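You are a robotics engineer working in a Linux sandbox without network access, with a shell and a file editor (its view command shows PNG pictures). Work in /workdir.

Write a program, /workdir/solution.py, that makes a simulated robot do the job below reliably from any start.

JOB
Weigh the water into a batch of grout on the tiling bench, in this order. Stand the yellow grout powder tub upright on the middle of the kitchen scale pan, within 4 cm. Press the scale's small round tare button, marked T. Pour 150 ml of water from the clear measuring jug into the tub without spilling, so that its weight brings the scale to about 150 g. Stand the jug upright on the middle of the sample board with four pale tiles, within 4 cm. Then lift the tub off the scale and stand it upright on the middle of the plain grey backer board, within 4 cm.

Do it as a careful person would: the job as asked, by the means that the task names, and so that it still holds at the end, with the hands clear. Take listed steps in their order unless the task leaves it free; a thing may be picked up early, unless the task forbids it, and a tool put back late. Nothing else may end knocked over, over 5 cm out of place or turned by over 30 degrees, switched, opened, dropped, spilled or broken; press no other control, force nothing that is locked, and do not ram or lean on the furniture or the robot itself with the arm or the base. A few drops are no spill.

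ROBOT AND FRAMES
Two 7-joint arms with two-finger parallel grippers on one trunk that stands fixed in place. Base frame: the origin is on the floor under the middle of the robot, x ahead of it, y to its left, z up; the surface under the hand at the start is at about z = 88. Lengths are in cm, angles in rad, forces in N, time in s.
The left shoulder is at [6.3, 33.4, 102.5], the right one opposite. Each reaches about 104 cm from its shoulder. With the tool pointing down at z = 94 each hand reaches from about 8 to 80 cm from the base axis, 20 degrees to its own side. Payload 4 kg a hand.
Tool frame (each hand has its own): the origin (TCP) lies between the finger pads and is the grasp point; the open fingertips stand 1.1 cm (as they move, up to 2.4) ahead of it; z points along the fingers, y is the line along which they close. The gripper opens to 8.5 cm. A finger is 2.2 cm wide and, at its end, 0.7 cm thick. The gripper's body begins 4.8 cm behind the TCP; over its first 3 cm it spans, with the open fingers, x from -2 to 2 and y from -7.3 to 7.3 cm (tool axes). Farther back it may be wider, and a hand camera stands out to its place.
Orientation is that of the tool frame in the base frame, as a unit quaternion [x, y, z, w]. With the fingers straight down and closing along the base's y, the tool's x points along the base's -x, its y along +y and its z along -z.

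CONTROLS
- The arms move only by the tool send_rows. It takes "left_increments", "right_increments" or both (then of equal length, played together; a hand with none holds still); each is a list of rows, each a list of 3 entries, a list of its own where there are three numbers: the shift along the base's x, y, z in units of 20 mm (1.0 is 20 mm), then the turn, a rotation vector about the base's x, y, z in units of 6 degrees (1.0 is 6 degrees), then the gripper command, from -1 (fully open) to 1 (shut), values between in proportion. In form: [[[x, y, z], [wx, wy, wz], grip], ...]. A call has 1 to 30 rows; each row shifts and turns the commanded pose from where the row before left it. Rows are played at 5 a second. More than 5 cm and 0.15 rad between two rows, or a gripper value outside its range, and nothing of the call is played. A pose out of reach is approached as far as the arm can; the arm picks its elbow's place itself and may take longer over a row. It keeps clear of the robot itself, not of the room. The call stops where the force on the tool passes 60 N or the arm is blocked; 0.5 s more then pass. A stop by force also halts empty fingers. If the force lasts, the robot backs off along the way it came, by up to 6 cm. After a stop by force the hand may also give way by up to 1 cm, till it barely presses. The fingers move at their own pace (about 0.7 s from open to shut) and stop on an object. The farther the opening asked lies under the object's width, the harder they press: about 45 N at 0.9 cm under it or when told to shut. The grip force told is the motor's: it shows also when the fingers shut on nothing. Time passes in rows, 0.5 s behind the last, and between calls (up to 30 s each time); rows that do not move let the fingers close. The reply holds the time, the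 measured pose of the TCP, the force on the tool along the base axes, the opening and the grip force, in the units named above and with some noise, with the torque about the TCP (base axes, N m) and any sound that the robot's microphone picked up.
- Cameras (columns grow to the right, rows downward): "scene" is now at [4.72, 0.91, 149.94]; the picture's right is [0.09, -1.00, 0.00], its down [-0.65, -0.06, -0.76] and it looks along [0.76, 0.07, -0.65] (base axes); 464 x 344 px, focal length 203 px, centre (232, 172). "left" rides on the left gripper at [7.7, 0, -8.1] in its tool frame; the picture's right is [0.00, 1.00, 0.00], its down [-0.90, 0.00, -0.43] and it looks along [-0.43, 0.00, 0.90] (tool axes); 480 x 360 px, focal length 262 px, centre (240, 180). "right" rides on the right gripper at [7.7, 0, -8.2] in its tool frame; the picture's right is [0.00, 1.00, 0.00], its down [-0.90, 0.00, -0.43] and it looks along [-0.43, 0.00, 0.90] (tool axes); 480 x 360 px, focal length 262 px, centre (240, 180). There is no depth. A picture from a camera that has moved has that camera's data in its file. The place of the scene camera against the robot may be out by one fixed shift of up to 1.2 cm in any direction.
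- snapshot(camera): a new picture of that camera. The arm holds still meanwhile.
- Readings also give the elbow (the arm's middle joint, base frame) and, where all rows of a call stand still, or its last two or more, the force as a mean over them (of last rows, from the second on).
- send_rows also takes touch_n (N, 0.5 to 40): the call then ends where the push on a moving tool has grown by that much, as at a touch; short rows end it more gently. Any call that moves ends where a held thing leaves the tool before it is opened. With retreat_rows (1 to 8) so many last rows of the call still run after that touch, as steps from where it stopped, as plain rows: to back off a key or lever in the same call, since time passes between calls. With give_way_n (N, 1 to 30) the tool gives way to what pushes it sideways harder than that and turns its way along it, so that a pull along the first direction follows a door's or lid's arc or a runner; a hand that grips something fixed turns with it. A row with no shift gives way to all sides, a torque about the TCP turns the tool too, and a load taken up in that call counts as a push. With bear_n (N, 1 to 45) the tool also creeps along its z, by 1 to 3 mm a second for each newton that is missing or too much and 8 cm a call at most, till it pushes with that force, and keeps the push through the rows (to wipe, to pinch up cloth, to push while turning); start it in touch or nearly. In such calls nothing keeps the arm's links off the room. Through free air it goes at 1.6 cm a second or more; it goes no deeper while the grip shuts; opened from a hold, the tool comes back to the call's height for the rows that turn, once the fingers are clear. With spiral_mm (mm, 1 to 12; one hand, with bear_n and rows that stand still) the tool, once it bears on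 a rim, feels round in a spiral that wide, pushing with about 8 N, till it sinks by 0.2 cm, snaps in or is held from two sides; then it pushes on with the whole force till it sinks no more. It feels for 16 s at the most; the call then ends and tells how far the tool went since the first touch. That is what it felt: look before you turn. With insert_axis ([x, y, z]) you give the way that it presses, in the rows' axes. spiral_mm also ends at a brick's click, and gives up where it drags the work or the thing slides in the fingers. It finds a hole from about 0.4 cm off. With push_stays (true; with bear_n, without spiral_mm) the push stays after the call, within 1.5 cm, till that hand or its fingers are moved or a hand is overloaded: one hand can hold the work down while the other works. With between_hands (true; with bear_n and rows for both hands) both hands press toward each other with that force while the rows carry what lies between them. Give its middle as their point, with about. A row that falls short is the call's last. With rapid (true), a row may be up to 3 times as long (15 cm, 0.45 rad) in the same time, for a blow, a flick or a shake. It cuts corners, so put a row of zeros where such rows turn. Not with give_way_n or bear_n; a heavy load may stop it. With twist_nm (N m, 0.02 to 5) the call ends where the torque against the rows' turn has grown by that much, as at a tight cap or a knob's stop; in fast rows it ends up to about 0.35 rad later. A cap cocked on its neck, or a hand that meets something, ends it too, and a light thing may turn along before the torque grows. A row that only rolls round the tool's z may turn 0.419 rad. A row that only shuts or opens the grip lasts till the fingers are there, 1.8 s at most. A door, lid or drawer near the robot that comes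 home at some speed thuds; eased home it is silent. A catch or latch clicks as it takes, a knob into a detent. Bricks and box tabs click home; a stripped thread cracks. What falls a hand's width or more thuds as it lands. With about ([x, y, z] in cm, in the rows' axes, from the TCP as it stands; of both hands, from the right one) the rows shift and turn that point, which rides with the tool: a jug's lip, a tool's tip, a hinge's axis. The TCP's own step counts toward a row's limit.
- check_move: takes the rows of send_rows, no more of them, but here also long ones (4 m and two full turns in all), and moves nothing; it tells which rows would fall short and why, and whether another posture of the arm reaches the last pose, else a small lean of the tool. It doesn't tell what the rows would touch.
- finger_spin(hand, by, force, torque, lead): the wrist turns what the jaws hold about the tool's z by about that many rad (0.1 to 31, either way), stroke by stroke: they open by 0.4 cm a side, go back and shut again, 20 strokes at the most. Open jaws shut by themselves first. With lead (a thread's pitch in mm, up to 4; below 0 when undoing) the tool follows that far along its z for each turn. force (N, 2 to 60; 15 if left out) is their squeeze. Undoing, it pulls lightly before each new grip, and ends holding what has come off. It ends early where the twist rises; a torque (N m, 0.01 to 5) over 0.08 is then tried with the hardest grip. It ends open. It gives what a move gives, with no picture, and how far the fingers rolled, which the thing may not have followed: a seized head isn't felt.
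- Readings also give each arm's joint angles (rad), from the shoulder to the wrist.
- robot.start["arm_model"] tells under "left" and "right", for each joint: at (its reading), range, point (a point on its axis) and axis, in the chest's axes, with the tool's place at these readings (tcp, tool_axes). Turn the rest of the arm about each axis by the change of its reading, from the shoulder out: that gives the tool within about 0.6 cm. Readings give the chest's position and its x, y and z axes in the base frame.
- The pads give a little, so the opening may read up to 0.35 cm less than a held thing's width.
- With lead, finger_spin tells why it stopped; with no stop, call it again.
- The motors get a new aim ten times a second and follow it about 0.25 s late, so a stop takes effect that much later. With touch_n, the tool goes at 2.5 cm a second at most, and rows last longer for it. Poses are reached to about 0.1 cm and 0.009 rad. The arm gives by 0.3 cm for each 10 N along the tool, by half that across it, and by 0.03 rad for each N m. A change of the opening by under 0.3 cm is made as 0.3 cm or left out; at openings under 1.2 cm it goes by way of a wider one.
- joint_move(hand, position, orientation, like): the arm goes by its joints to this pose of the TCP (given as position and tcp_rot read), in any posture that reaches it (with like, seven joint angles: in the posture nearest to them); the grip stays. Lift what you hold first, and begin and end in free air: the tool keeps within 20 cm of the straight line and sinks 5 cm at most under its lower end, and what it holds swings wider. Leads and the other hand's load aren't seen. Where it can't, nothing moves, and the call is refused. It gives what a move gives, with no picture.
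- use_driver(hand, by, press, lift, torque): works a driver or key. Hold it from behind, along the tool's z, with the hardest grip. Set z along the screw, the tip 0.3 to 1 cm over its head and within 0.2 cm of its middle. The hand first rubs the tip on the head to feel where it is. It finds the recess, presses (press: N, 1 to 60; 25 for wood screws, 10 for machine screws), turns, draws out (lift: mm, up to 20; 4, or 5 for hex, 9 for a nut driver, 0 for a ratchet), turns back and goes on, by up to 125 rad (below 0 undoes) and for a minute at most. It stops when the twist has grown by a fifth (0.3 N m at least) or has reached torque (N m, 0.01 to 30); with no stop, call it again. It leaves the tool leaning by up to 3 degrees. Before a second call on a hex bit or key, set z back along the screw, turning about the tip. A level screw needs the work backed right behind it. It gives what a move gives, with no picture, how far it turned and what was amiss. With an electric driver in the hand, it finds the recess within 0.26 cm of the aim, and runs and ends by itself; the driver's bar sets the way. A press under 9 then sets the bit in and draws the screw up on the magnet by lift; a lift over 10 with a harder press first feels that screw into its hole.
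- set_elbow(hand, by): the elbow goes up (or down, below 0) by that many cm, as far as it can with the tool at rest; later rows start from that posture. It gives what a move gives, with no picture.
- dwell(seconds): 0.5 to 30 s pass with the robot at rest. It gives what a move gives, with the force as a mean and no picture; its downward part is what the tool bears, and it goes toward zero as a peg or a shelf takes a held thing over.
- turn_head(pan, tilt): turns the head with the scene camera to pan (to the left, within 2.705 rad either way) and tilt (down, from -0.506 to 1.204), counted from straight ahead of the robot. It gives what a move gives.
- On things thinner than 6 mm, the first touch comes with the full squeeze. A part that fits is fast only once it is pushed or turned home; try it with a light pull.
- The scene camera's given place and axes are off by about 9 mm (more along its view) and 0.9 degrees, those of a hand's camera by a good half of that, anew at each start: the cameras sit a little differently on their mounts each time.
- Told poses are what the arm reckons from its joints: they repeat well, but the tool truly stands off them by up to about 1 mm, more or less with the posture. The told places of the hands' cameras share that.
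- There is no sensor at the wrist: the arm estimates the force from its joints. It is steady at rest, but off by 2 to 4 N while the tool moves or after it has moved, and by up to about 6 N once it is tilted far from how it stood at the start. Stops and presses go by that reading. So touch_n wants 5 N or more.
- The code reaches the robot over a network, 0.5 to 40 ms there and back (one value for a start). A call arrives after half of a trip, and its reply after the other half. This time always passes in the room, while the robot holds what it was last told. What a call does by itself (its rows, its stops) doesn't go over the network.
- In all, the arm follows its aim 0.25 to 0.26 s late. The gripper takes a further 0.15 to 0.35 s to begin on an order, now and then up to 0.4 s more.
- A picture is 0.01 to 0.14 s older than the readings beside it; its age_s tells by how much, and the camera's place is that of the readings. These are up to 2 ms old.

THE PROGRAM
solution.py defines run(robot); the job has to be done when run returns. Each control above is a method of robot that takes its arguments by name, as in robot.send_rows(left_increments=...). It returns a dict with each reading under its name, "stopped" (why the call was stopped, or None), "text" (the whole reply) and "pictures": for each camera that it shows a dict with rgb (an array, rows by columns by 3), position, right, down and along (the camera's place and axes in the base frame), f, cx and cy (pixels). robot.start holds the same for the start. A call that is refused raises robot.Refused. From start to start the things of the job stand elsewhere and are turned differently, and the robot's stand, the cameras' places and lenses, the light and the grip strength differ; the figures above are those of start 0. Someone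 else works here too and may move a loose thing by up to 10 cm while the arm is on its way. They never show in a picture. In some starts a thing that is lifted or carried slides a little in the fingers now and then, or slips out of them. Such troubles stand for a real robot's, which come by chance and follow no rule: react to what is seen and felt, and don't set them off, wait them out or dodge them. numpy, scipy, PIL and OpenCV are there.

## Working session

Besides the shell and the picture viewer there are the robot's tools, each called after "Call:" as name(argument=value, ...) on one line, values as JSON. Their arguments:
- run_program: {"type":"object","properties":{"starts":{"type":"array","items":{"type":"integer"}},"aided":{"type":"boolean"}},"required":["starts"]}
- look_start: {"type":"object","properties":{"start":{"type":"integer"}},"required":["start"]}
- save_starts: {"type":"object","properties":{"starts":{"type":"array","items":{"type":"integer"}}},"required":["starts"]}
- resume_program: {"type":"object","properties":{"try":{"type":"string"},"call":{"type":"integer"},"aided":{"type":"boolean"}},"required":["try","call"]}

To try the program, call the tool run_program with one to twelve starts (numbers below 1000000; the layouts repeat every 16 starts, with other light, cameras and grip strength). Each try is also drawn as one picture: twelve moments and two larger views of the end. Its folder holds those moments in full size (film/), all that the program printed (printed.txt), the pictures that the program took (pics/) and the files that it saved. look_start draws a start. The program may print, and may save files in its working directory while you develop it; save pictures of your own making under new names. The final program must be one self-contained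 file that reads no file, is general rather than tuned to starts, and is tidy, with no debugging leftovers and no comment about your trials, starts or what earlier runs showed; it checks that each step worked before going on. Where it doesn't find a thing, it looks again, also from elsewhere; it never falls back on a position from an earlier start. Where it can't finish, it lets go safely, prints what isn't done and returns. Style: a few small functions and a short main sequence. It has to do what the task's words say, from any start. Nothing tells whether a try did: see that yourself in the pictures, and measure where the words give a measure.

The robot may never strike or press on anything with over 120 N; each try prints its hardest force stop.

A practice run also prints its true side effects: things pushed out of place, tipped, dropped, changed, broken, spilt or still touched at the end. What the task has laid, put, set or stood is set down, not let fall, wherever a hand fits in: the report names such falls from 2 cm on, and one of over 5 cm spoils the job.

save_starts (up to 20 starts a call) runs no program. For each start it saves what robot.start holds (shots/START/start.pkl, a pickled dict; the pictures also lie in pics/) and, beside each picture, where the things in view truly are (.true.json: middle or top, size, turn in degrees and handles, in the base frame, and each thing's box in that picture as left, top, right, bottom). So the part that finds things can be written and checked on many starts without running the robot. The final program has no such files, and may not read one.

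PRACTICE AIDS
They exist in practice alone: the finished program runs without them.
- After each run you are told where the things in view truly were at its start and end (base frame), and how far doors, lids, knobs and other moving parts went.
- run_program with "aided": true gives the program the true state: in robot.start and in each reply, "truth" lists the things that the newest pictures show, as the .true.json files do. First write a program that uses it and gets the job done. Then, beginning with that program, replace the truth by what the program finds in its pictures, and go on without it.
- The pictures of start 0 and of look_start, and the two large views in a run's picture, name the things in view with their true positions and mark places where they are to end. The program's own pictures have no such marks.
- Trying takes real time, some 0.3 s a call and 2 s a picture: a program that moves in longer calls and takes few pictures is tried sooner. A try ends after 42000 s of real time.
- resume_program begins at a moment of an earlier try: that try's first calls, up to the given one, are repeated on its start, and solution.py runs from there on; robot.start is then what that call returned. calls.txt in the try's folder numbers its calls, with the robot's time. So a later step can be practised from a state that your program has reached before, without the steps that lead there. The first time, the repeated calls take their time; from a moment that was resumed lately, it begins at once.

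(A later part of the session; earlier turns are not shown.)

```bash
cd /workdir && cat src/00_head.py src/20_plan.py src/30_bot.py
```

```text
"""Weigh 150 g of water into the grout tub. Lengths are in cm, yaw and pitch in degrees."""
from types import SimpleNamespace

import cv2
import numpy as np
from scipy.optimize import least_squares
from scipy.spatial.transform import Rotation

BENCH, CARRY = 88.0, 92.8
TOPS = {"scale": 89.8, "tiles": 90.0, "backer": 89.2}
OUTLINES = {"scale": ((-12.8, 9.2), (-8.5, 8.5)), "tiles": ((-16, 16), (-11, 11)), "backer": ((-15, 15), (-11, 11))}
BUTTON_TOP = 90.1
SHELF_UNDER, SHELF_TOP = 117.3, 119.5
TUB_HEIGHT, TUB_RIM, TUB_FOOT = 12.0, 6.0, 4.75
JUG_HEIGHT, JUG_RIM, JUG_FOOT, JUG_LIP, JUG_BAR = 14.5, 5.85, 4.5, 7.3, 9.4
DISPLAY_AT, BUTTON_AT = (-10.4, 0.2), (-10.4, -5.5)  # from the middle of the pan
ABOVE_FOOT = {"tub": (0, 0, 0), "jug": (JUG_LIP, 0, JUG_HEIGHT)}  # the points that the keys of a plan move
WATER, LEEWAY = 150, 6  # g
FIRST_PITCH, LAST_PITCH = 36, 92  # of the jug while it pours
CLOSE = 0.6  # the most that a close look is off
CENTRED = 2.5
EMPTY = 0.2  # the opening of fingers that hold nothing
ATTEMPTS = 10
HEAD_TILT = 0.85  # rad
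HANDS = {"left": 1, "right": -1}


class Trouble(Exception):
    """A step could not be done."""


def turned(yaw, pitch=0.0):
    """Rotation matrices for a yaw about z after a pitch about y; takes arrays too."""
    angles = np.stack(np.broadcast_arrays(yaw, pitch), -1)
    matrices = Rotation.from_euler("ZY", angles.reshape(-1, 2), degrees=True).as_matrix()
    return matrices.reshape(*angles.shape[:-1], 3, 3)


def tool_frame(yaw, lean, flipped=False):
    """The tool leaning from straight down toward a yaw, with its camera on top unless flipped."""
    sign = np.where(flipped, -1.0, 1.0)
    return turned(yaw, -np.asarray(lean)) * np.stack([sign, -sign, -np.ones_like(sign)], -1)[..., None, :]


def vector(*parts):
    return np.stack(np.broadcast_arrays(*parts), -1).astype(float)


def rotate(R, v):
    return (R @ np.asarray(v, float)[..., None])[..., 0]


def placed(pose, points, z=0.0):
    """Points given in the axes of a thing at pose (x, y, yaw), in the base frame."""
    points = np.asarray(points, float)
    if points.shape[-1] == 2:
        points = vector(points[..., 0], points[..., 1], 0)
    return points @ turned(pose[2]).T + [pose[0], pose[1], z]


def wrapped(angle, period=360):
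    return (angle + period / 2) % period - period / 2


def bearing(v):
    return np.degrees(np.arctan2(v[1], v[0]))


def apart(a, b):
    return np.hypot(a[0] - b[0], a[1] - b[1])


def floor_at(seen, places):
    """The height at which the tub or the jug stands at places."""
    places = np.asarray(places)
    height = np.full(places.shape[:-1], BENCH)
    for name in TOPS.keys() & seen.keys():
        x, y = np.moveaxis((places[..., :2] - seen[name][:2]) @ turned(seen[name][2])[:2, :2], -1, 0)
        (x0, x1), (y0, y1) = OUTLINES[name]
        height = np.where((x0 < x) & (x < x1) & (y0 < y) & (y < y1), TOPS[name], height)
    return height




# ---------------------------------------------------------------- planning

# Balls (x, y, z, radius) that cover the hand, in the tool frame, and what it carries.
HAND_BALLS = np.array([[0, 0, 0.5, 1.7], [0, 2, -3, 2.3], [0, -2, -3, 2.3], [0, 3.8, -7.5, 2.9], [0, -3.8, -7.5, 2.9],
                       [0, 0, -12, 4.2], [0, 0, -17, 4.7], [0, 0, -22.5, 4.8],
                       [8.3, 0, -9.5, 2.3], [5.5, 2.5, -17, 3], [5.5, -2.5, -17, 3]])
TUB_BALLS = np.array([[0, 0, 5, 5.3], [0, 0, 9.5, 6]])
JUG_BALLS = np.array([[-JUG_LIP, 0, -10, 5], [-JUG_LIP, 0, -3.5, 5.8], [-1.5, 0, -1, 1.7]])
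CAMERA_AT, CAMERA_ALONG = np.array([7.7, 0, -8.1]), np.array([-0.428, 0, 0.904])


class Arm:
    """Kinematics of one arm, for many postures at once."""

    def __init__(self, start, hand):
        model = start["arm_model"][hand]
        chest, axes = np.array(start["chest position"]), np.array(start["chest axes"])
        self.side = HANDS[hand]
        self.at, self.limits = np.array(model["at"]), np.array(model["range"]).T
        self.axis = np.array(model["axis"]) @ axes
        self.axis /= np.linalg.norm(self.axis, axis=1, keepdims=True)
        self.point = chest + np.array([*model["point"], model["tcp"]]) @ axes
        self.tool = Rotation.from_matrix((np.array(model["tool_axes"]) @ axes).T).as_matrix()

    def forward(self, q):
        """The points of the joints and the TCP, the joints' axes and the tool's rotation."""
        R = np.broadcast_to(np.eye(3), (len(q), 3, 3))
        points, axes = [np.broadcast_to(self.point[0], (len(q), 3))], []
        for j, K in enumerate(np.cross(np.eye(3), self.axis[:, None])):
            angle = (q[:, j] - self.at[j])[:, None, None]
            axes.append(R @ self.axis[j])
            R = R @ (np.eye(3) + np.sin(angle) * K + (1 - np.cos(angle)) * (K @ K))
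            points.append(points[-1] + R @ (self.point[j + 1] - self.point[j]))
        return np.stack(points, 1), np.stack(axes, 1), R @ self.tool

    def follow(self, q, p, R, steps):
        """Move postures toward tool poses, elbow up; returns them and how far they fall short."""
        for _ in range(steps):
            points, axes, tool = self.forward(q)
            twist = Rotation.from_matrix(R @ tool.transpose(0, 2, 1)).as_rotvec()
            error = np.hstack([(p - points[:, 7]) / 30, twist])
            size = np.linalg.norm(error, axis=1, keepdims=True)
            J = np.concatenate([np.cross(axes, points[:, 7:] - points[:, :7]) / 30, axes], 2)
            Jt = J.transpose(0, 2, 1)
            rise = np.cross(axes, points[:, 3:4] - points[:, :7])[..., 2] * (np.arange(7) < 3) / 150
            wanted = error / np.maximum(1, size / 0.5) - rotate(Jt, rise)
            q = q + rise + (J @ np.linalg.solve(Jt @ J + 1e-3 * np.eye(6), wanted[..., None]))[..., 0]
        return q, size[:, 0]

    def posture(self, p, R, other_wrist):
        """Elbow-up postures for tool poses, with either of the wrist's two solutions."""
        reach = p - 28 * R[:, :, 2] - self.point[1]
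        q = vector(-self.side * np.arctan2(reach[:, 1], reach[:, 0]), 0.3, 0, 1.6, 0, 0.8, 0)
        q, short = self.follow(q, p, R, 25)
        swap = (q[:, 5] < 0) != other_wrist
        q[swap] = q[swap] * [1, 1, 1, 1, 1, -1, 1] + [0, 0, 0, 0, np.pi, 0, np.pi]
        return wrapped(q, 2 * np.pi), short

    def balls(self, q):
        """Balls that cover the arm and its hand."""
        points, _, R = self.forward(q)
        shoulder, elbow, wrist = points[:, 1], points[:, 3], points[:, 5]
        arm = [(shoulder + (elbow - shoulder) * t, r) for t, r in ((0, 7), (0.33, 5.5), (0.66, 5.5), (1, 7.5))]
        arm += [(elbow + (wrist - elbow) * t, r) for t, r in ((0.35, 5), (0.68, 5), (1, 6.3))]
        arm = np.stack([vector(*centre.T, r) for centre, r in arm], 1)
        return np.concatenate([arm, carried(HAND_BALLS, points[:, 7], R)], 1)

    def slack(self, q):
        """How far postures stay from the ends of the joints and from a stretched elbow."""
        return np.minimum(np.minimum(q - self.limits[0], self.limits[1] - q).min(-1), q[..., 3] - 0.25)


def carried(balls, p, R):
    centres = p[..., None, :] + balls[:, :3] @ np.swapaxes(R, -1, -2)
    return np.concatenate([centres, np.broadcast_to(balls[:, 3:], (*centres.shape[:-1], 1))], -1)


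def block(x, y, z, radius=0.0):
    """An obstacle: a box over the given ranges, widened sideways by a radius."""
    return np.array([np.mean(x), np.mean(y), np.mean(z), np.ptp(x) / 2, np.ptp(y) / 2, np.ptp(z) / 2, radius])


def clearance(balls, blocks, others=()):
    """The least gap of each set of balls to the blocks and to other balls."""
    x, y, z, r = np.moveaxis(balls.astype(np.float32), -1, 0).copy()
    gap = np.full(x.shape, 50, np.float32)
    for cx, cy, cz, hx, hy, hz, radius in np.array(blocks, np.float32).reshape(-1, 7):
        side = np.sqrt(np.maximum(abs(x - cx) - hx, 0) ** 2 + np.maximum(abs(y - cy) - hy, 0) ** 2) - radius
        gap = np.minimum(gap, np.sqrt(np.maximum(side, 0) ** 2 + np.maximum(abs(z - cz) - hz, 0) ** 2))
    for cx, cy, cz, radius in np.array(others, np.float32).reshape(-1, 4):
        gap = np.minimum(gap, np.sqrt((x - cx) ** 2 + (y - cy) ** 2 + (z - cz) ** 2) - radius)
    return (gap - r).min(-1)


def obstacles(seen, without=None):
    """The room and the things on the bench as blocks."""
    blocks = [block((0, 150), (-150, 150), (0, BENCH)), block(0, 0, (0, 140), 6), block(0, 0, (138, 165), 11)]
    if "shelf" in seen:
        x, y = seen["shelf"][:2]
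        blocks += [block((x + 17, 150), (-150, 150), (0, 200)), block((x - 2, 150), (-150, y + 2), (SHELF_UNDER, 200)),
                   block((x + 9, 150), (-150, y + 2), (109, 200))]
    if "cutter" in seen:
        x, y = seen["cutter"][:2]
        blocks += [block((x - 10, x + 10), (-150, y), (0, 91)), block((x - 6, x + 6), (-150, y - 1.5), (0, 102)),
                   block((x - 2, x + 2), (-150, y - 10), (0, 109.5), 2), block((x, x + 22), (-150, y - 15), (0, 108))]
    if without != "tub" and "tub" in seen:
        blocks.append(block(*seen["tub"][:2], (0, floor_at(seen, seen["tub"]) + TUB_HEIGHT), 6))
    if without != "jug" and "jug" in seen:
        top = floor_at(seen, seen["jug"]) + JUG_HEIGHT
        for along, radius in ((0, 5.8), (5, 2.5), (-8.5, 1.8)):
            blocks.append(block(*placed(seen["jug"], (along, 0))[:2], (0, top), radius))
    return blocks


def between(keys, step, turn):
    """Fill in a path of keys (x, y, z, yaw, pitch) along its last axis but one; also gives each one's place in it."""
    change = np.diff(keys, axis=-2)
    need = np.maximum(np.linalg.norm(change[..., :3], axis=-1) / step, np.linalg.norm(change[..., 3:], axis=-1) / turn)
    counts = np.ceil(need.reshape(-1, need.shape[-1]).max(0) + 1e-6).astype(int)
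    legs = np.repeat(np.arange(len(counts)), counts)
    part = np.concatenate([np.arange(1, n + 1) / n for n in counts])
    return keys[..., legs, :] + change[..., legs, :] * part[:, None], legs + part


def tool_poses(keys, offset, frame):
    """Tool poses for keys of a point that rides with the tool; offset and frame give the tool in that point's axes."""
    R = turned(keys[..., 3], keys[..., 4])
    return keys[..., :3] + rotate(R, offset), R @ frame


def rate_paths(bot, hand, way, seen, thing):
    """Rate many ways of one hand by their clearance and the slack left in the joints."""
    arm, count = bot.arms[hand], len(way.keys)
    others = bot.balls(bot.other(hand))
    q, short = arm.posture(*tool_poses(way.keys[:, 0], way.offset, way.frame), way.other_wrist)
    first, slack = q, arm.slack(q)
    swing = bot.joints(hand) + (q - bot.joints(hand))[:, None] * np.linspace(0.2, 1, 7)[:, None]
    gap = clearance(arm.balls(swing.reshape(-1, 7)), obstacles(seen), others).reshape(count, -1).min(1) - 1.5
    keys, places = between(way.keys, 7, 18)
    p, R = tool_poses(keys, way.offset[:, None], way.frame[:, None])
    blocks, postures, travel = obstacles(seen, thing), [], 0
    for k, place in enumerate(places):
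        before = q
        q, error = arm.follow(q, p[:, k], R[:, k], 3)
        postures.append(q)
        travel = travel + abs(q - before).sum(1)
        short, slack = np.maximum(short, error), np.minimum(slack, arm.slack(q))
        gap = np.minimum(gap, clearance(arm.balls(q), blocks, others))
        if any(low <= place <= high for low, high in way.loaded):
            load = carried(way.load, keys[:, k, :3], turned(keys[:, k, 3], keys[:, k, 4]))
            gap = np.minimum(gap, clearance(load, blocks[1:], others))
    safety = np.minimum(np.minimum(gap, slack * 15), (0.03 - short) * 250)
    score = np.minimum(safety, 4) + 0.1 * np.minimum(gap, 8) + np.minimum(slack, 0.5) - 0.04 * travel - way.cost
    return [SimpleNamespace(hand=hand, score=score[i], safety=safety[i], posture=first[i], keys=way.keys[i],
                            offset=way.offset[i], frame=way.frame[i], places=places,
                            postures=np.array([each[i] for each in postures])) for i in range(count)]


def search(bot, propose, seen, thing=None, hands=HANDS, count=400):
    """Safe plans, best first. propose(hand, dice) makes ways out of rows of numbers from 0 to 1."""
    found, planned_for = [], dict(seen)
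    for hand in hands:
        dice = bot.random.random((count, 10))
        for spread in (0.15, 0.08, 0.04, 0):
            plans = rate_paths(bot, hand, propose(hand, dice.T), seen, thing)
            for plan, thrown in zip(plans, dice):
                plan.propose, plan.dice, plan.seen = propose, thrown, planned_for
            found += [plan for plan in plans if plan.safety > 0.3]
            best = np.argsort([-plan.score for plan in plans])[:count // 25]
            dice = np.repeat(dice[best], 10, 0)
            dice = np.clip(dice + bot.random.normal(0, spread, dice.shape), 0, 1)
    return sorted(found, key=lambda plan: -plan.score)


def refresh(plan):
    """Lay a plan's keys out anew for where things were last seen."""
    plan.keys = plan.propose(plan.hand, plan.dice[:, None]).keys[0]


def span(die, low, high):
    return low + (high - low) * die


def outward(hand, place):
    """The yaw from a shoulder toward a place."""
    return bearing([place[0] - 6.3, place[1] - 33.4 * HANDS[hand]])


def stack_keys(*keys):
    return np.stack(np.broadcast_arrays(*keys), 1)


def shifted(key, shift):
    return key + np.concatenate([shift, np.zeros((*np.shape(shift)[:-1], 2))], -1)


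def halfway(a, b, die_x, die_y):
    return shifted((a + b) / 2, 25 * vector(2 * die_x - 1, 2 * die_y - 1, 0) ** 3)


def tub_ways(seen, onto):
    """Pinch the tub's slanted wall at the side of its rim and carry it low to a goal. The keys are of its foot."""
    def propose(hand, dice):
        tub, goal = seen["tub"], seen[onto]
        lean, side, flipped = span(dice[0], 28, 58), np.where(dice[1] < 0.5, 1, -1), dice[2] < 0.3
        frame = Rotation.from_euler("x", -5.5 * side[:, None], degrees=True).as_matrix() @ tool_frame(0, lean, flipped)
        depth = np.interp(lean, [35, 45, 58], [2.2, 1.5, 0.4])
        offset = vector(0.2, side * (5.7 - 0.1 * depth), TUB_HEIGHT - depth)
        yaw_from = outward(hand, tub) + span(dice[3], -100, 100)
        yaw_to = outward(hand, goal) + span(dice[4], -100, 100)
        pick, put = vector(*tub[:2], floor_at(seen, tub), yaw_from, 0), vector(*goal[:2], TOPS[onto], yaw_to, 0)
        lifted, over = vector(*tub[:2], CARRY, yaw_from, 0), vector(*goal[:2], TOPS[onto] + 3, yaw_to, 0)
        back_from, back_to = (rotate(turned(yaw), [-1, 0, 0]) for yaw in (yaw_from, yaw_to))
        keys = stack_keys(shifted(pick, 9 * back_from + [0, 0, 13]), shifted(pick, 2 * back_from + [0, 0, 6]), pick,
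                          lifted, halfway(lifted, over, *dice[5:7]), over, put,
                          shifted(put, 2 * back_to + [0, 0, 5]), shifted(put, 14 * back_to + [0, 0, 6]))
        detour = np.linalg.norm(np.diff(keys[:, 3:6, :2], axis=1), axis=2).sum(1)
        return SimpleNamespace(keys=keys, offset=offset, frame=frame, other_wrist=dice[7] < 0.5, load=TUB_BALLS,
                               loaded=[(3.3, 5)], cost=0.02 * detour + 0.3 * flipped - 0.7 * depth)
    return propose


POUR_PATH = np.array([[0, -9, 6], [30, -3.5, 5], [45, -2.2, 4.4], [55, -1.8, 3.4], [65, -1.8, 2.9], [100, -1.8, 2.6]])


def pour_key(tub, yaw, pitch):
    """The key of the jug's lip at a pitch; POUR_PATH holds pitch, reach from the tub's axis, height over its rim."""
    ahead, up = (np.interp(pitch, POUR_PATH[:, 0], column) for column in POUR_PATH.T[1:])
    lip = rotate(turned(yaw), vector(ahead, 0, up)) + [tub[0], tub[1], TOPS["scale"] + TUB_HEIGHT]
    return vector(*np.moveaxis(lip, -1, 0), yaw, pitch)


def standing_key(place, foot, yaw):
    """The key of the jug's lip when the jug stands upright at a place."""
    lip = rotate(turned(yaw), [JUG_LIP, 0, JUG_HEIGHT]) + [place[0], place[1], foot]
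    return vector(*np.moveaxis(lip, -1, 0), yaw, 0)


def jug_ways(seen, pouring, any_yaw=False):
    """Take the handle's upright bar from the side, pour if asked, and go to the tiles. The keys are of the lip."""
    def propose(hand, dice):
        lean, side = span(dice[0], 58, 80), np.where(dice[1] < 0.5, 90, -90)
        frame = turned(0, -3) @ tool_frame(side, lean)
        offset = [-JUG_LIP - JUG_BAR, 0, 9.3 - JUG_HEIGHT] - 0.9 * frame[:, :, 2]
        start = outward(hand, seen["jug"])
        yaw_from = start - side + (span(dice[9], -90, 90) if any_yaw else wrapped(seen["jug"][2] + side - start))
        yaw_pour = np.where(side > 0, span(dice[2], -180, -130), span(dice[2], -40, -8))
        yaw_to = outward(hand, seen["tiles"]) + span(dice[3], -110, 60) - side
        pick = standing_key(seen["jug"], floor_at(seen, seen["jug"]), yaw_from)
        put = standing_key(seen["tiles"], TOPS["tiles"], yaw_to)
        lifted, over = standing_key(seen["jug"], CARRY, yaw_from), standing_key(seen["tiles"], CARRY + 0.5, yaw_to)
        back_from, back_to = (-rotate(turned(yaw), frame[:, :, 2]) for yaw in (yaw_from, yaw_to))
        if pouring:
            ready = pour_key(seen["tub"], yaw_pour, 0)
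            tilts = [pour_key(seen["tub"], yaw_pour, pitch) for pitch in (45, 85, 45)]
            middle = [halfway(lifted, ready, *dice[4:6]), ready, *tilts, ready, halfway(ready, over, *dice[6:8])]
        else:
            middle = [halfway(lifted, over, *dice[4:6])]
        keys = stack_keys(shifted(pick, 12 * back_from + [0, 0, 8]), shifted(pick, 6 * back_from), pick, lifted,
                          *middle, over, put, shifted(put, 6 * back_to), shifted(put, 10 * back_to + [0, 0, 9]))
        detour = np.linalg.norm(np.diff(keys[:, 3:-3, :2], axis=1), axis=2).sum(1)
        loaded = [(3.3, 4.7), (9.3, 11)] if pouring else [(3.3, 5)]
        return SimpleNamespace(keys=keys, offset=offset, frame=frame, other_wrist=dice[8] < 0.5, load=JUG_BALLS,
                               loaded=loaded, cost=0.015 * detour + 0.01 * abs(wrapped(yaw_from - seen["jug"][2])))
    return propose


def turn_ways(seen, yaw):
    """Pinch the handle from above and turn the jug where it stands. The keys are of its foot."""
    def propose(hand, dice):
        frame = tool_frame(0, span(dice[0], 0, 20), dice[1] < 0.5)
        turn = wrapped(yaw - seen["jug"][2])
        turn = np.where(dice[2] < 0.7, turn, turn - 360 * np.sign(turn))
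        foot = floor_at(seen, seen["jug"])
        pick, put = (vector(*seen["jug"][:2], foot, seen["jug"][2] + part * turn, 0) for part in (0, 1))
        up = np.array([0, 0, 1.0])
        keys = stack_keys(shifted(pick, 17 * up), shifted(pick, 8 * up), pick, put, shifted(put, 13 * up))
        return SimpleNamespace(keys=keys, offset=vector(-9.0, 0, np.full(len(turn), 11.3)), frame=frame,
                               other_wrist=dice[3] < 0.3, loaded=[], cost=0.005 * abs(turn))
    return propose


def button_ways(seen):
    """Come down on the tare button with shut fingers. The keys are of the fingertips' lowest edge."""
    def propose(hand, dice):
        button = placed(seen["scale"], BUTTON_AT, BUTTON_TOP)
        lean, flipped = span(dice[0], 8, 22), dice[1] < 0.5
        yaw = seen["scale"][2] + span(dice[2], -70, 110)
        frame = tool_frame(0, lean, flipped)
        offset = -2.4 * frame[:, :, 2] + rotate(turned(0, -lean), [0.8, 0, 0])
        on, back = vector(*button, yaw, 0), -rotate(turned(yaw), frame[:, :, 2])
        keys = stack_keys(shifted(on, 17 * back), shifted(on, 4 * back), shifted(on, np.array([0, 0, 1.5])))
        return SimpleNamespace(keys=keys, offset=offset, frame=frame, other_wrist=dice[3] < 0.5, loaded=[], cost=0.02 * lean)
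    return propose


def view_ways(target, yaws=(-70, 70), leans=(5, 35), distances=(32, 42), keep_right=100):
    """Point a hand's camera at a target, with the fingers right of a given y. The keys are of the camera."""
    def propose(hand, dice):
        yaw, lean, distance = span(dice[0], *yaws), span(dice[1], *leans), span(dice[2], *distances)
        camera = target - tool_frame(yaw, lean)[:, :, 2] * distance[:, None]
        flipped = dice[3] < 0.3
        frame = tool_frame(span(dice[4], -20, 20), lean + np.where(flipped, -1, 1) * span(dice[5], 10, 22), flipped)
        key = vector(*camera.T, yaw, 0)
        keys = stack_keys(shifted(key, np.array([0, 0, 8.0])), key)
        inward = (camera + rotate(turned(yaw) @ frame, [0, 0, 2] - CAMERA_AT))[:, 1] - keep_right
        return SimpleNamespace(keys=keys, offset=-frame @ CAMERA_AT, frame=frame, other_wrist=dice[6] < 0.5, loaded=[],
                               cost=0.1 * distance + 0.5 * np.maximum(inward, 0))
    return propose


# ---------------------------------------------------------------- moving

class Bot:
    """The robot with its latest readings, what it holds, its cameras' errors and how well it has seen things."""

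    def __init__(self, robot):
        self.robot, self.last = robot, dict(robot.start)
        self.arms = {hand: Arm(robot.start, hand) for hand in HANDS}
        self.grip, self.held, self.plan = dict.fromkeys(HANDS, -1.0), None, None
        self.errors, self.doubts = dict.fromkeys(("scene", *HANDS), np.zeros(6)), {}
        self.random = np.random.default_rng(0)

    def call(self, control, **arguments):
        self.last.update(getattr(self.robot, control)(**arguments))
        return self.last["stopped"]

    def other(self, hand):
        return "left" if hand == "right" else "right"

    def joints(self, hand):
        return np.array(self.last[hand + "_joint angles"])

    def balls(self, hand):
        return self.arms[hand].balls(self.joints(hand)[None])[0]

    def pose(self, hand):
        return np.array(self.last[hand + "_position"]), Rotation.from_quat(self.last[hand + "_tcp_rot"]).as_matrix()

    def rows(self, hand, p, R, start=None, split=True):
        """Rows that lead through poses, from a start pose or else from where the tool is."""
        rows, (p0, R0) = [], start or self.pose(hand)
        for p1, R1 in zip(p, R):
            shift, turn = p1 - p0, Rotation.from_matrix(R1 @ R0.T).as_rotvec()
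            n = 1 + split * int(max(np.linalg.norm(shift) / 4.8, np.linalg.norm(turn) / 0.145))
            rows += [[(shift / n / 2).tolist(), (np.degrees(turn) / n / 6).tolist(), self.grip[hand]]] * n
            p0, R0 = p1, R1
        return rows

    def play(self, hand, rows, **options):
        """Send rows; returns why they were stopped, or None."""
        for first in range(0, len(rows), 30):
            stopped = self.call("send_rows", **{hand + "_increments": rows[first:first + 30]}, **options)
            if stopped:
                return stopped
        return None

    def shift(self, hand, by, **options):
        p, R = self.pose(hand)
        return self.play(hand, self.rows(hand, [p + by], [R]), **options)

    def fingers(self, hand, opening):
        """Drive the fingers to an opening in cm; returns the opening they reach."""
        self.grip[hand] = 1 - opening / 4.25
        self.play(hand, [[[0, 0, 0], [0, 0, 0], self.grip[hand]]])
        return self.last[hand + "_opening"]

    def swing(self, hand, p, R, posture):
        """Go to a pose by the joints; returns whether the arm got there."""
        try:
            stopped = self.call("joint_move", hand=hand, position=p.tolist(),
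                                orientation=Rotation.from_matrix(R).as_quat().tolist(), like=posture.tolist())
        except self.robot.Refused:
            return False
        return not stopped

    def look(self, camera):
        self.call("snapshot", camera=camera)
        return self.last["pictures"][camera]


def move(bot, plan, keys, **options):
    """Send a plan's hand through keys; returns why it was stopped, or None."""
    poses = tool_poses(np.reshape(keys, (-1, 5)), plan.offset, plan.frame) if len(keys) else ([], [])
    return bot.play(plan.hand, bot.rows(plan.hand, *poses), **options)


def go(bot, plan, keys, step=3.0, turn=6.0, **options):
    """Follow keys from the first on, in rows of a given shift and turn at most."""
    return move(bot, plan, between(keys, step, turn)[0], **options)


def reachable(bot, plan):
    keys = np.repeat(plan.keys, 2, 0)
    rows = bot.rows(plan.hand, *tool_poses((keys[1:-1] + keys[2:]) / 2, plan.offset, plan.frame), split=False)
    return "fall short" not in bot.robot.check_move(**{plan.hand + "_increments": rows})["text"]


def begin(bot, plans, what):
    """Bring a hand to the start of the best plan that the robot confirms it can follow."""
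    tried = []
    for plan in plans:
        if len(tried) < 8 and all(plan.hand != old.hand or abs(plan.dice - old.dice).max() > 0.15 for old in tried):
            if tried and plan.hand != tried[-1].hand:
                park(bot, tried[-1].hand)
            tried.append(plan)
            if bot.swing(plan.hand, *tool_poses(plan.keys[0], plan.offset, plan.frame), plan.posture) and reachable(bot, plan):
                return plan
    raise Trouble(f"found no safe way to {what}")


def park(bot, hand):
    """Put a hand up at its own side, out of the way and out of the head's view."""
    p, R = np.array([36, 58 * HANDS[hand], 126.0]), tool_frame(25 * HANDS[hand], 25)
    now = bot.pose(hand)[0]
    if np.linalg.norm(now - p) < 1:
        return
    if now[2] < 116:
        bot.shift(hand, [min(0, 52 - now[0]), 0, 0])
        bot.shift(hand, [0, 0, 116 - now[2]])
    if not bot.swing(hand, p, R, bot.arms[hand].posture(p[None], R[None], False)[0][0]):
        bot.play(hand, bot.rows(hand, [p], [R]))
```

```bash
cd /workdir && cat src/40_steps.py
```

```text
# ---------------------------------------------------------------- looking around

def observe(bot, seen, *cameras):
    return set().union(*[notice(bot, seen, camera) for camera in cameras])


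def inspect(bot, seen, target, hands=HANDS, **limits):
    """Bring a hand's camera near a point and look; returns the names of the things found."""
    plan = begin(bot, search(bot, view_ways(target, **limits), seen, hands=hands), "look closer")
    go(bot, plan, plan.keys[:2])
    return observe(bot, seen, plan.hand)


def overview(bot, seen, hand):
    """Look over a hand's half of the bench with its camera; returns the names of the things found."""
    found = inspect(bot, seen, vector(60, 20 * HANDS[hand], BENCH), [hand], yaws=(-20, 20), leans=(20, 30), distances=(52, 60))
    park(bot, hand)
    return found


def survey(bot, seen, *needed):
    """Look over the bench with the hands aside, and from elsewhere till the needed things are found."""
    for hand in HANDS:
        park(bot, hand)
    missing = set(needed) - observe(bot, seen, "scene")
    for hand, side in HANDS.items():
        if missing:
            for name in missing:
                seen.pop(name, None)
            for pan in (0.45 * side, 0):
                bot.call("turn_head", pan=pan, tilt=HEAD_TILT)
                missing -= observe(bot, seen, "scene")
        if missing:
            missing -= overview(bot, seen, hand)
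    if missing:
        raise Trouble("could not find the " + " or the ".join(sorted(missing)))


def get_bearings(bot, seen):
    """Find everything, and learn how the cameras sit: the hands' from the fingers, the head's from the hands'."""
    for hand in HANDS:
        views = [(View(bot.robot.start["pictures"][hand], np.zeros(6)), *bot.pose(hand))]
        park(bot, hand)
        bot.errors[hand] = hand_error([*views, (View(bot.look(hand), np.zeros(6)), *bot.pose(hand))])
    bot.call("turn_head", pan=0, tilt=HEAD_TILT)
    survey(bot, seen, *LOOKS)
    for name in ("jug", "scale", "tiles", "tub", "backer"):
        if bot.doubts[name] > CLOSE:
            close_look(bot, seen, name)
            for hand in HANDS:
                park(bot, hand)
            view = view_of(bot, "scene")
            known = {thing: seen[thing] for thing in MARKS if bot.doubts[thing] < CLOSE}
            bot.errors["scene"] = head_error(view, sightings(view, seen, MARKS), known)
            view.correct(bot.errors["scene"])
            seen.update({thing: pose for thing, (pose, _) in sightings(view, seen, ("cutter", "shelf")).items()})


def close_look(bot, seen, name):
    """Look at a thing with a hand's camera, from further places if need be, till its pose is well known."""
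    limits = {} if name == "jug" else dict(leans=(20, 42), distances=(38, 46))
    for yaws, hand in (((-70, 70), None), ((-70, -20), "right"), ((20, 70), "left")):
        bot.doubts[name] = 3
        found = name in inspect(bot, seen, placed(seen[name], MARKS[name]), yaws=yaws, **limits)
        if bot.doubts[name] < CLOSE:
            return
        if hand and not found:
            survey(bot, seen)
            del seen[name]
            overview(bot, seen, hand)
        survey(bot, seen, name)


def changed(before, seen):
    """Whether something has moved too far for a plan to stay good."""
    return any(apart(before[name], seen[name]) > 3 for name in MARKS)


# ---------------------------------------------------------------- handling

def take_hold(bot, seen, plan, name, opening, width):
    """Close in on a thing, looking on the way, and grip it; returns whether the hand has it."""
    plan.opening, plan.width, plan.sunk, reached = opening, width, 0, 0
    bot.fingers(plan.hand, opening)
    for step in (2.5, 1.2):
        found = name in observe(bot, seen, "scene", plan.hand)
        if not found or changed(plan.seen, seen) or abs(wrapped(seen[name][2] - plan.seen[name][2])) > 15:
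            break
        refresh(plan)
        reached += 1
        if go(bot, plan, plan.keys[reached - 1:reached + 1], step, touch_n=15):
            break
    else:
        bot.fingers(plan.hand, 0)
        if gripping(bot, plan):
            bot.held, bot.plan = name, plan
            return True
        bot.fingers(plan.hand, opening)
    move(bot, plan, plan.keys[:reached][::-1])
    return False


def gripping(bot, plan):
    return plan.width[0] < bot.last[plan.hand + "_opening"] < plan.width[1]


def well_held(bot, plan):
    """Whether the load still sits in the fingers as it was taken."""
    slid, lean = slip_of(view_of(bot, plan.hand), bot, plan)
    plan.sunk = max(0, slid) + 0.1 * lean if gripping(bot, plan) else 3.5
    return gripping(bot, plan) and slid < 1.1 and lean < 9


def carry(bot, seen, plan, keys, step=2.0):
    """Carry the load in short legs; returns whether it got there well held and with nothing else moved."""
    dense = between(keys, step, 5)[0]
    for leg in np.array_split(dense, 1 + len(dense) // 5):
        stopped = move(bot, plan, leg)
        if not well_held(bot, plan) or stopped:
            return False
        observe(bot, seen, "scene")
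        if changed(plan.seen, seen):
            return False
    return True


def lift(bot, seen, plan):
    return carry(bot, seen, plan, plan.keys[2:4], 1.4)


def level_key(bot, seen, plan):
    """The nearest key of the carrying path at which the load would stand on one level."""
    keys = np.vstack([plan.keys[3], between(plan.keys[3:-3], 1, 3)[0]])
    feet = keys[:, :3] - rotate(turned(keys[:, 3]), ABOVE_FOOT[bot.held])
    uneven = np.ptp(floor_at(seen, feet[:, None] + rotate(turned(np.arange(0, 360, 30)), [5.8, 0, 0])), axis=1)
    away = np.linalg.norm(tool_poses(keys, plan.offset, plan.frame)[0] - bot.pose(plan.hand)[0], axis=1)
    return keys[np.argmin(away + 100 * (uneven + keys[:, 4]))]


def set_down(bot, plan, key, height):
    """Bring the load to a key and lower it by a height, or till it touches; give up if it leaves the fingers."""
    up = np.array([0, 0, 1.0, 0, 0])
    put = key - height * up
    near = put + (plan.sunk + 1) * up
    sideways = apart(tool_poses(key, plan.offset, plan.frame)[0], bot.pose(plan.hand)[0]) > 1.5
    above = np.maximum(key + max(0, plan.sunk - 1) * up, near) if sideways else key
    near = np.minimum(near, above)
    if bot.last[plan.hand + "_opening"] > EMPTY:
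        move(bot, plan, [above], touch_n=20)
    if bot.last[plan.hand + "_opening"] > EMPTY and not go(bot, plan, np.array([above, near]), 0.5, touch_n=20):
        go(bot, plan, np.array([near, put]), 0.3, touch_n=10)


def let_go(bot, seen, plan, key=None):
    """Set the load down under a key, or at the nearest level place, open the fingers and draw back."""
    hand, name = plan.hand, bot.held
    key = level_key(bot, seen, plan) if key is None else key
    foot = key[:3] - rotate(turned(key[3]), ABOVE_FOOT[name])
    set_down(bot, plan, key, foot[2] - floor_at(seen, foot))
    if bot.last[hand + "_opening"] > EMPTY:
        bot.fingers(hand, min(plan.opening, 3.2))
    seen[name], bot.doubts[name], bot.held = vector(*foot[:2], key[3] if name == "jug" else 0), CLOSE, None
    p, R = bot.pose(hand)
    turn = turned(bearing((R @ plan.frame.T)[:, 0]) - plan.keys[-3, 3])
    bot.play(hand, bot.rows(hand, p + rotate(turn, plan.keys[-2:, :3] - plan.keys[-3, :3]), [R, R]))
    observe(bot, seen, hand)


def deliver(bot, seen, plan, first):
    """Carry the load from a key of its plan to the goal and set it down, or earlier if there is trouble."""
    arrived = first is not None and carry(bot, seen, plan, plan.keys[first:-3])
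    if arrived:
        observe(bot, seen, plan.hand)
        arrived = not changed(plan.seen, seen)
    if arrived:
        refresh(plan)
    let_go(bot, seen, plan, plan.keys[-4] if arrived else None)


def grip_jug(bot, seen, pouring):
    """Take the jug by its handle; returns the plan, or None if that failed or the jug had to be turned first."""
    hands = ["left"] if pouring else HANDS
    close_look(bot, seen, "jug")
    survey(bot, seen)
    plans = search(bot, jug_ways(seen, pouring), seen, "jug", hands)
    if not plans or plans[0].safety < 1.5:
        better = search(bot, jug_ways(seen, pouring, any_yaw=True), seen, "jug", hands)
        if better and (not plans or better[0].safety > plans[0].safety + 0.7):
            turn_jug(bot, seen, better[0].keys[2, 3])
            return None
    if pouring:
        inspect(bot, seen, placed(seen["scale"], DISPLAY_AT, TOPS["scale"]), ["right"], yaws=(55, 110), leans=(32, 48),
                distances=(23, 36), keep_right=seen["scale"][1] - 12)
        plans = search(bot, jug_ways(seen, pouring), seen, "jug", hands)
    plan = begin(bot, plans, "carry the jug")
    return plan if take_hold(bot, seen, plan, "jug", 2.8, (0.6, 1.35)) else None


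def turn_jug(bot, seen, yaw):
    """Turn the jug where it stands, by its handle."""
    plan = begin(bot, search(bot, turn_ways(seen, yaw), seen, "jug"), "turn the jug")
    if take_hold(bot, seen, plan, "jug", 6, (1.5, 3)):
        bot.held, seen["jug"] = None, vector(*seen["jug"][:2], yaw)
        go(bot, plan, plan.keys[2:4], 2, 4)
        bot.fingers(plan.hand, 5)
        bot.shift(plan.hand, [0, 0, 13])


def read_scale(bot, seen):
    return weight(View(bot.look("right"), bot.errors["right"]), seen)


def tilt(bot, seen, plan, pitch, step=3.0):
    """Tilt the jug over the tub to a pitch; returns why it was stopped, or None."""
    pitches = np.linspace(plan.pitch, pitch, 2 + int(abs(pitch - plan.pitch) / step))[1:]
    p, R = tool_poses(pour_key(seen["tub"], plan.keys[5, 3], np.append(plan.pitch, pitches)), plan.offset, plan.frame)
    plan.pitch = pitch
    return bot.play(plan.hand, bot.rows(plan.hand, p[1:], R[1:], start=(p[0], R[0])))


def trickle(bot, seen, plan, grams):
    """Tilt on, the slower the less is missing, till the water on its way makes up the weight; returns whether it did."""
    history, unread = [(bot.last["time"], grams)], 0
    while gripping(bot, plan) and unread < 4 and plan.pitch < LAST_PITCH:
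        flow = max(0, grams - history[-3:][0][1]) / max(0.8, history[-1][0] - history[-3:][0][0])
        if grams + 0.2 * flow > WATER - 5:
            return True
        step = np.clip((WATER - grams - 1.8 * flow) / 70, 0.25 if flow < 3 else 0, 2 if grams < 3 else 1)
        if tilt(bot, seen, plan, plan.pitch + (0 if unread else step)):
            break
        reading = read_scale(bot, seen)
        unread = unread + 1 if reading is None else 0
        if reading is not None:
            grams = reading
            history.append((bot.last["time"], grams))
    return False


def pour(bot, seen, plan):
    """Pour by the scale's display and bring the jug upright again; returns the last reading, or None."""
    observe(bot, seen, "right")
    plan.pitch, resume, going = 0, FIRST_PITCH, not changed(plan.seen, seen)
    grams = read_scale(bot, seen)
    for _ in range(5):
        if not going or grams is None or grams > WATER - LEEWAY:
            break
        going = not tilt(bot, seen, plan, resume) and trickle(bot, seen, plan, grams)
        resume = plan.pitch - 1
        tilt(bot, seen, plan, plan.pitch - 9)
        bot.call("dwell", seconds=0.8)
        grams = read_scale(bot, seen)
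    tilt(bot, seen, plan, 0, 4)
    return grams


# ---------------------------------------------------------------- the steps

def stand_tub(bot, seen, goal):
    for _ in range(ATTEMPTS):
        survey(bot, seen, "tub", goal)
        if apart(seen["tub"], seen[goal]) < CENTRED:
            return
        if bot.doubts["jug"] > CLOSE:
            close_look(bot, seen, "jug")
            survey(bot, seen)
        plan = begin(bot, search(bot, tub_ways(seen, goal), seen, "tub"), "move the tub")
        if take_hold(bot, seen, plan, "tub", 3.6, (0.56, 1.8)):
            deliver(bot, seen, plan, 3 if lift(bot, seen, plan) else None)
    raise Trouble("the tub does not stand where it should")


def tare(bot, seen):
    for _ in range(ATTEMPTS):
        plan = begin(bot, search(bot, button_ways(seen), seen, hands=["right"]), "press the tare button")
        bot.fingers("right", 0)
        for reached in range(2):
            if "scale" not in observe(bot, seen, "right") or changed(plan.seen, seen):
                break
            refresh(plan)
            go(bot, plan, plan.keys[reached:reached + 2])
        else:
            bot.shift("right", [0, 0, -1])
            bot.play("right", [[[0, 0, -0.075], [0, 0, 0], 1]] * 8, touch_n=10)
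        move(bot, plan, plan.keys[:reached + 1][::-1])
        if read_scale(bot, seen) in range(-3, 4):
            return
        stand_tub(bot, seen, "scale")
    raise Trouble("the display does not show zero")


def add_water(bot, seen):
    for _ in range(ATTEMPTS):
        stand_tub(bot, seen, "scale")
        plan = grip_jug(bot, seen, True)
        if plan:
            ready = lift(bot, seen, plan) and carry(bot, seen, plan, plan.keys[3:6])
            grams = pour(bot, seen, plan) if ready else None
            poured = grams is not None and grams > WATER - LEEWAY
            deliver(bot, seen, plan, 9 if poured else None)
            if poured:
                print(f"The scale shows {grams} g" + (", which is too much." if grams > 1.1 * WATER else "."))
                return
    raise Trouble("the weight is not reached")


def stand_jug(bot, seen):
    for _ in range(ATTEMPTS):
        survey(bot, seen, "jug", "tiles")
        if apart(seen["jug"], seen["tiles"]) < CENTRED:
            return
        plan = grip_jug(bot, seen, False)
        if plan:
            deliver(bot, seen, plan, 3 if lift(bot, seen, plan) else None)
    raise Trouble("the jug does not stand where it should")


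def run(robot):
    bot, seen = Bot(robot), {}
    steps = [("find the things", get_bearings),
             ("stand the tub on the scale", stand_tub, "scale"),
             ("tare the scale", tare),
             ("pour the water", add_water),
             ("stand the jug on the sample board", stand_jug),
             ("stand the tub on the backer board", stand_tub, "backer"),
             ("check that the jug still stands on the sample board", stand_jug)]
    for index, (_, step, *goal) in enumerate(steps):
        try:
            step(bot, seen, *goal)
        except (Trouble, robot.Refused) as trouble:
            print(f"Stopped: {trouble}. Not done:", "; ".join(each[0] for each in steps[index:]))
            if bot.held:
                let_go(bot, seen, bot.plan)
            break
    for hand in HANDS:
        park(bot, hand)
```

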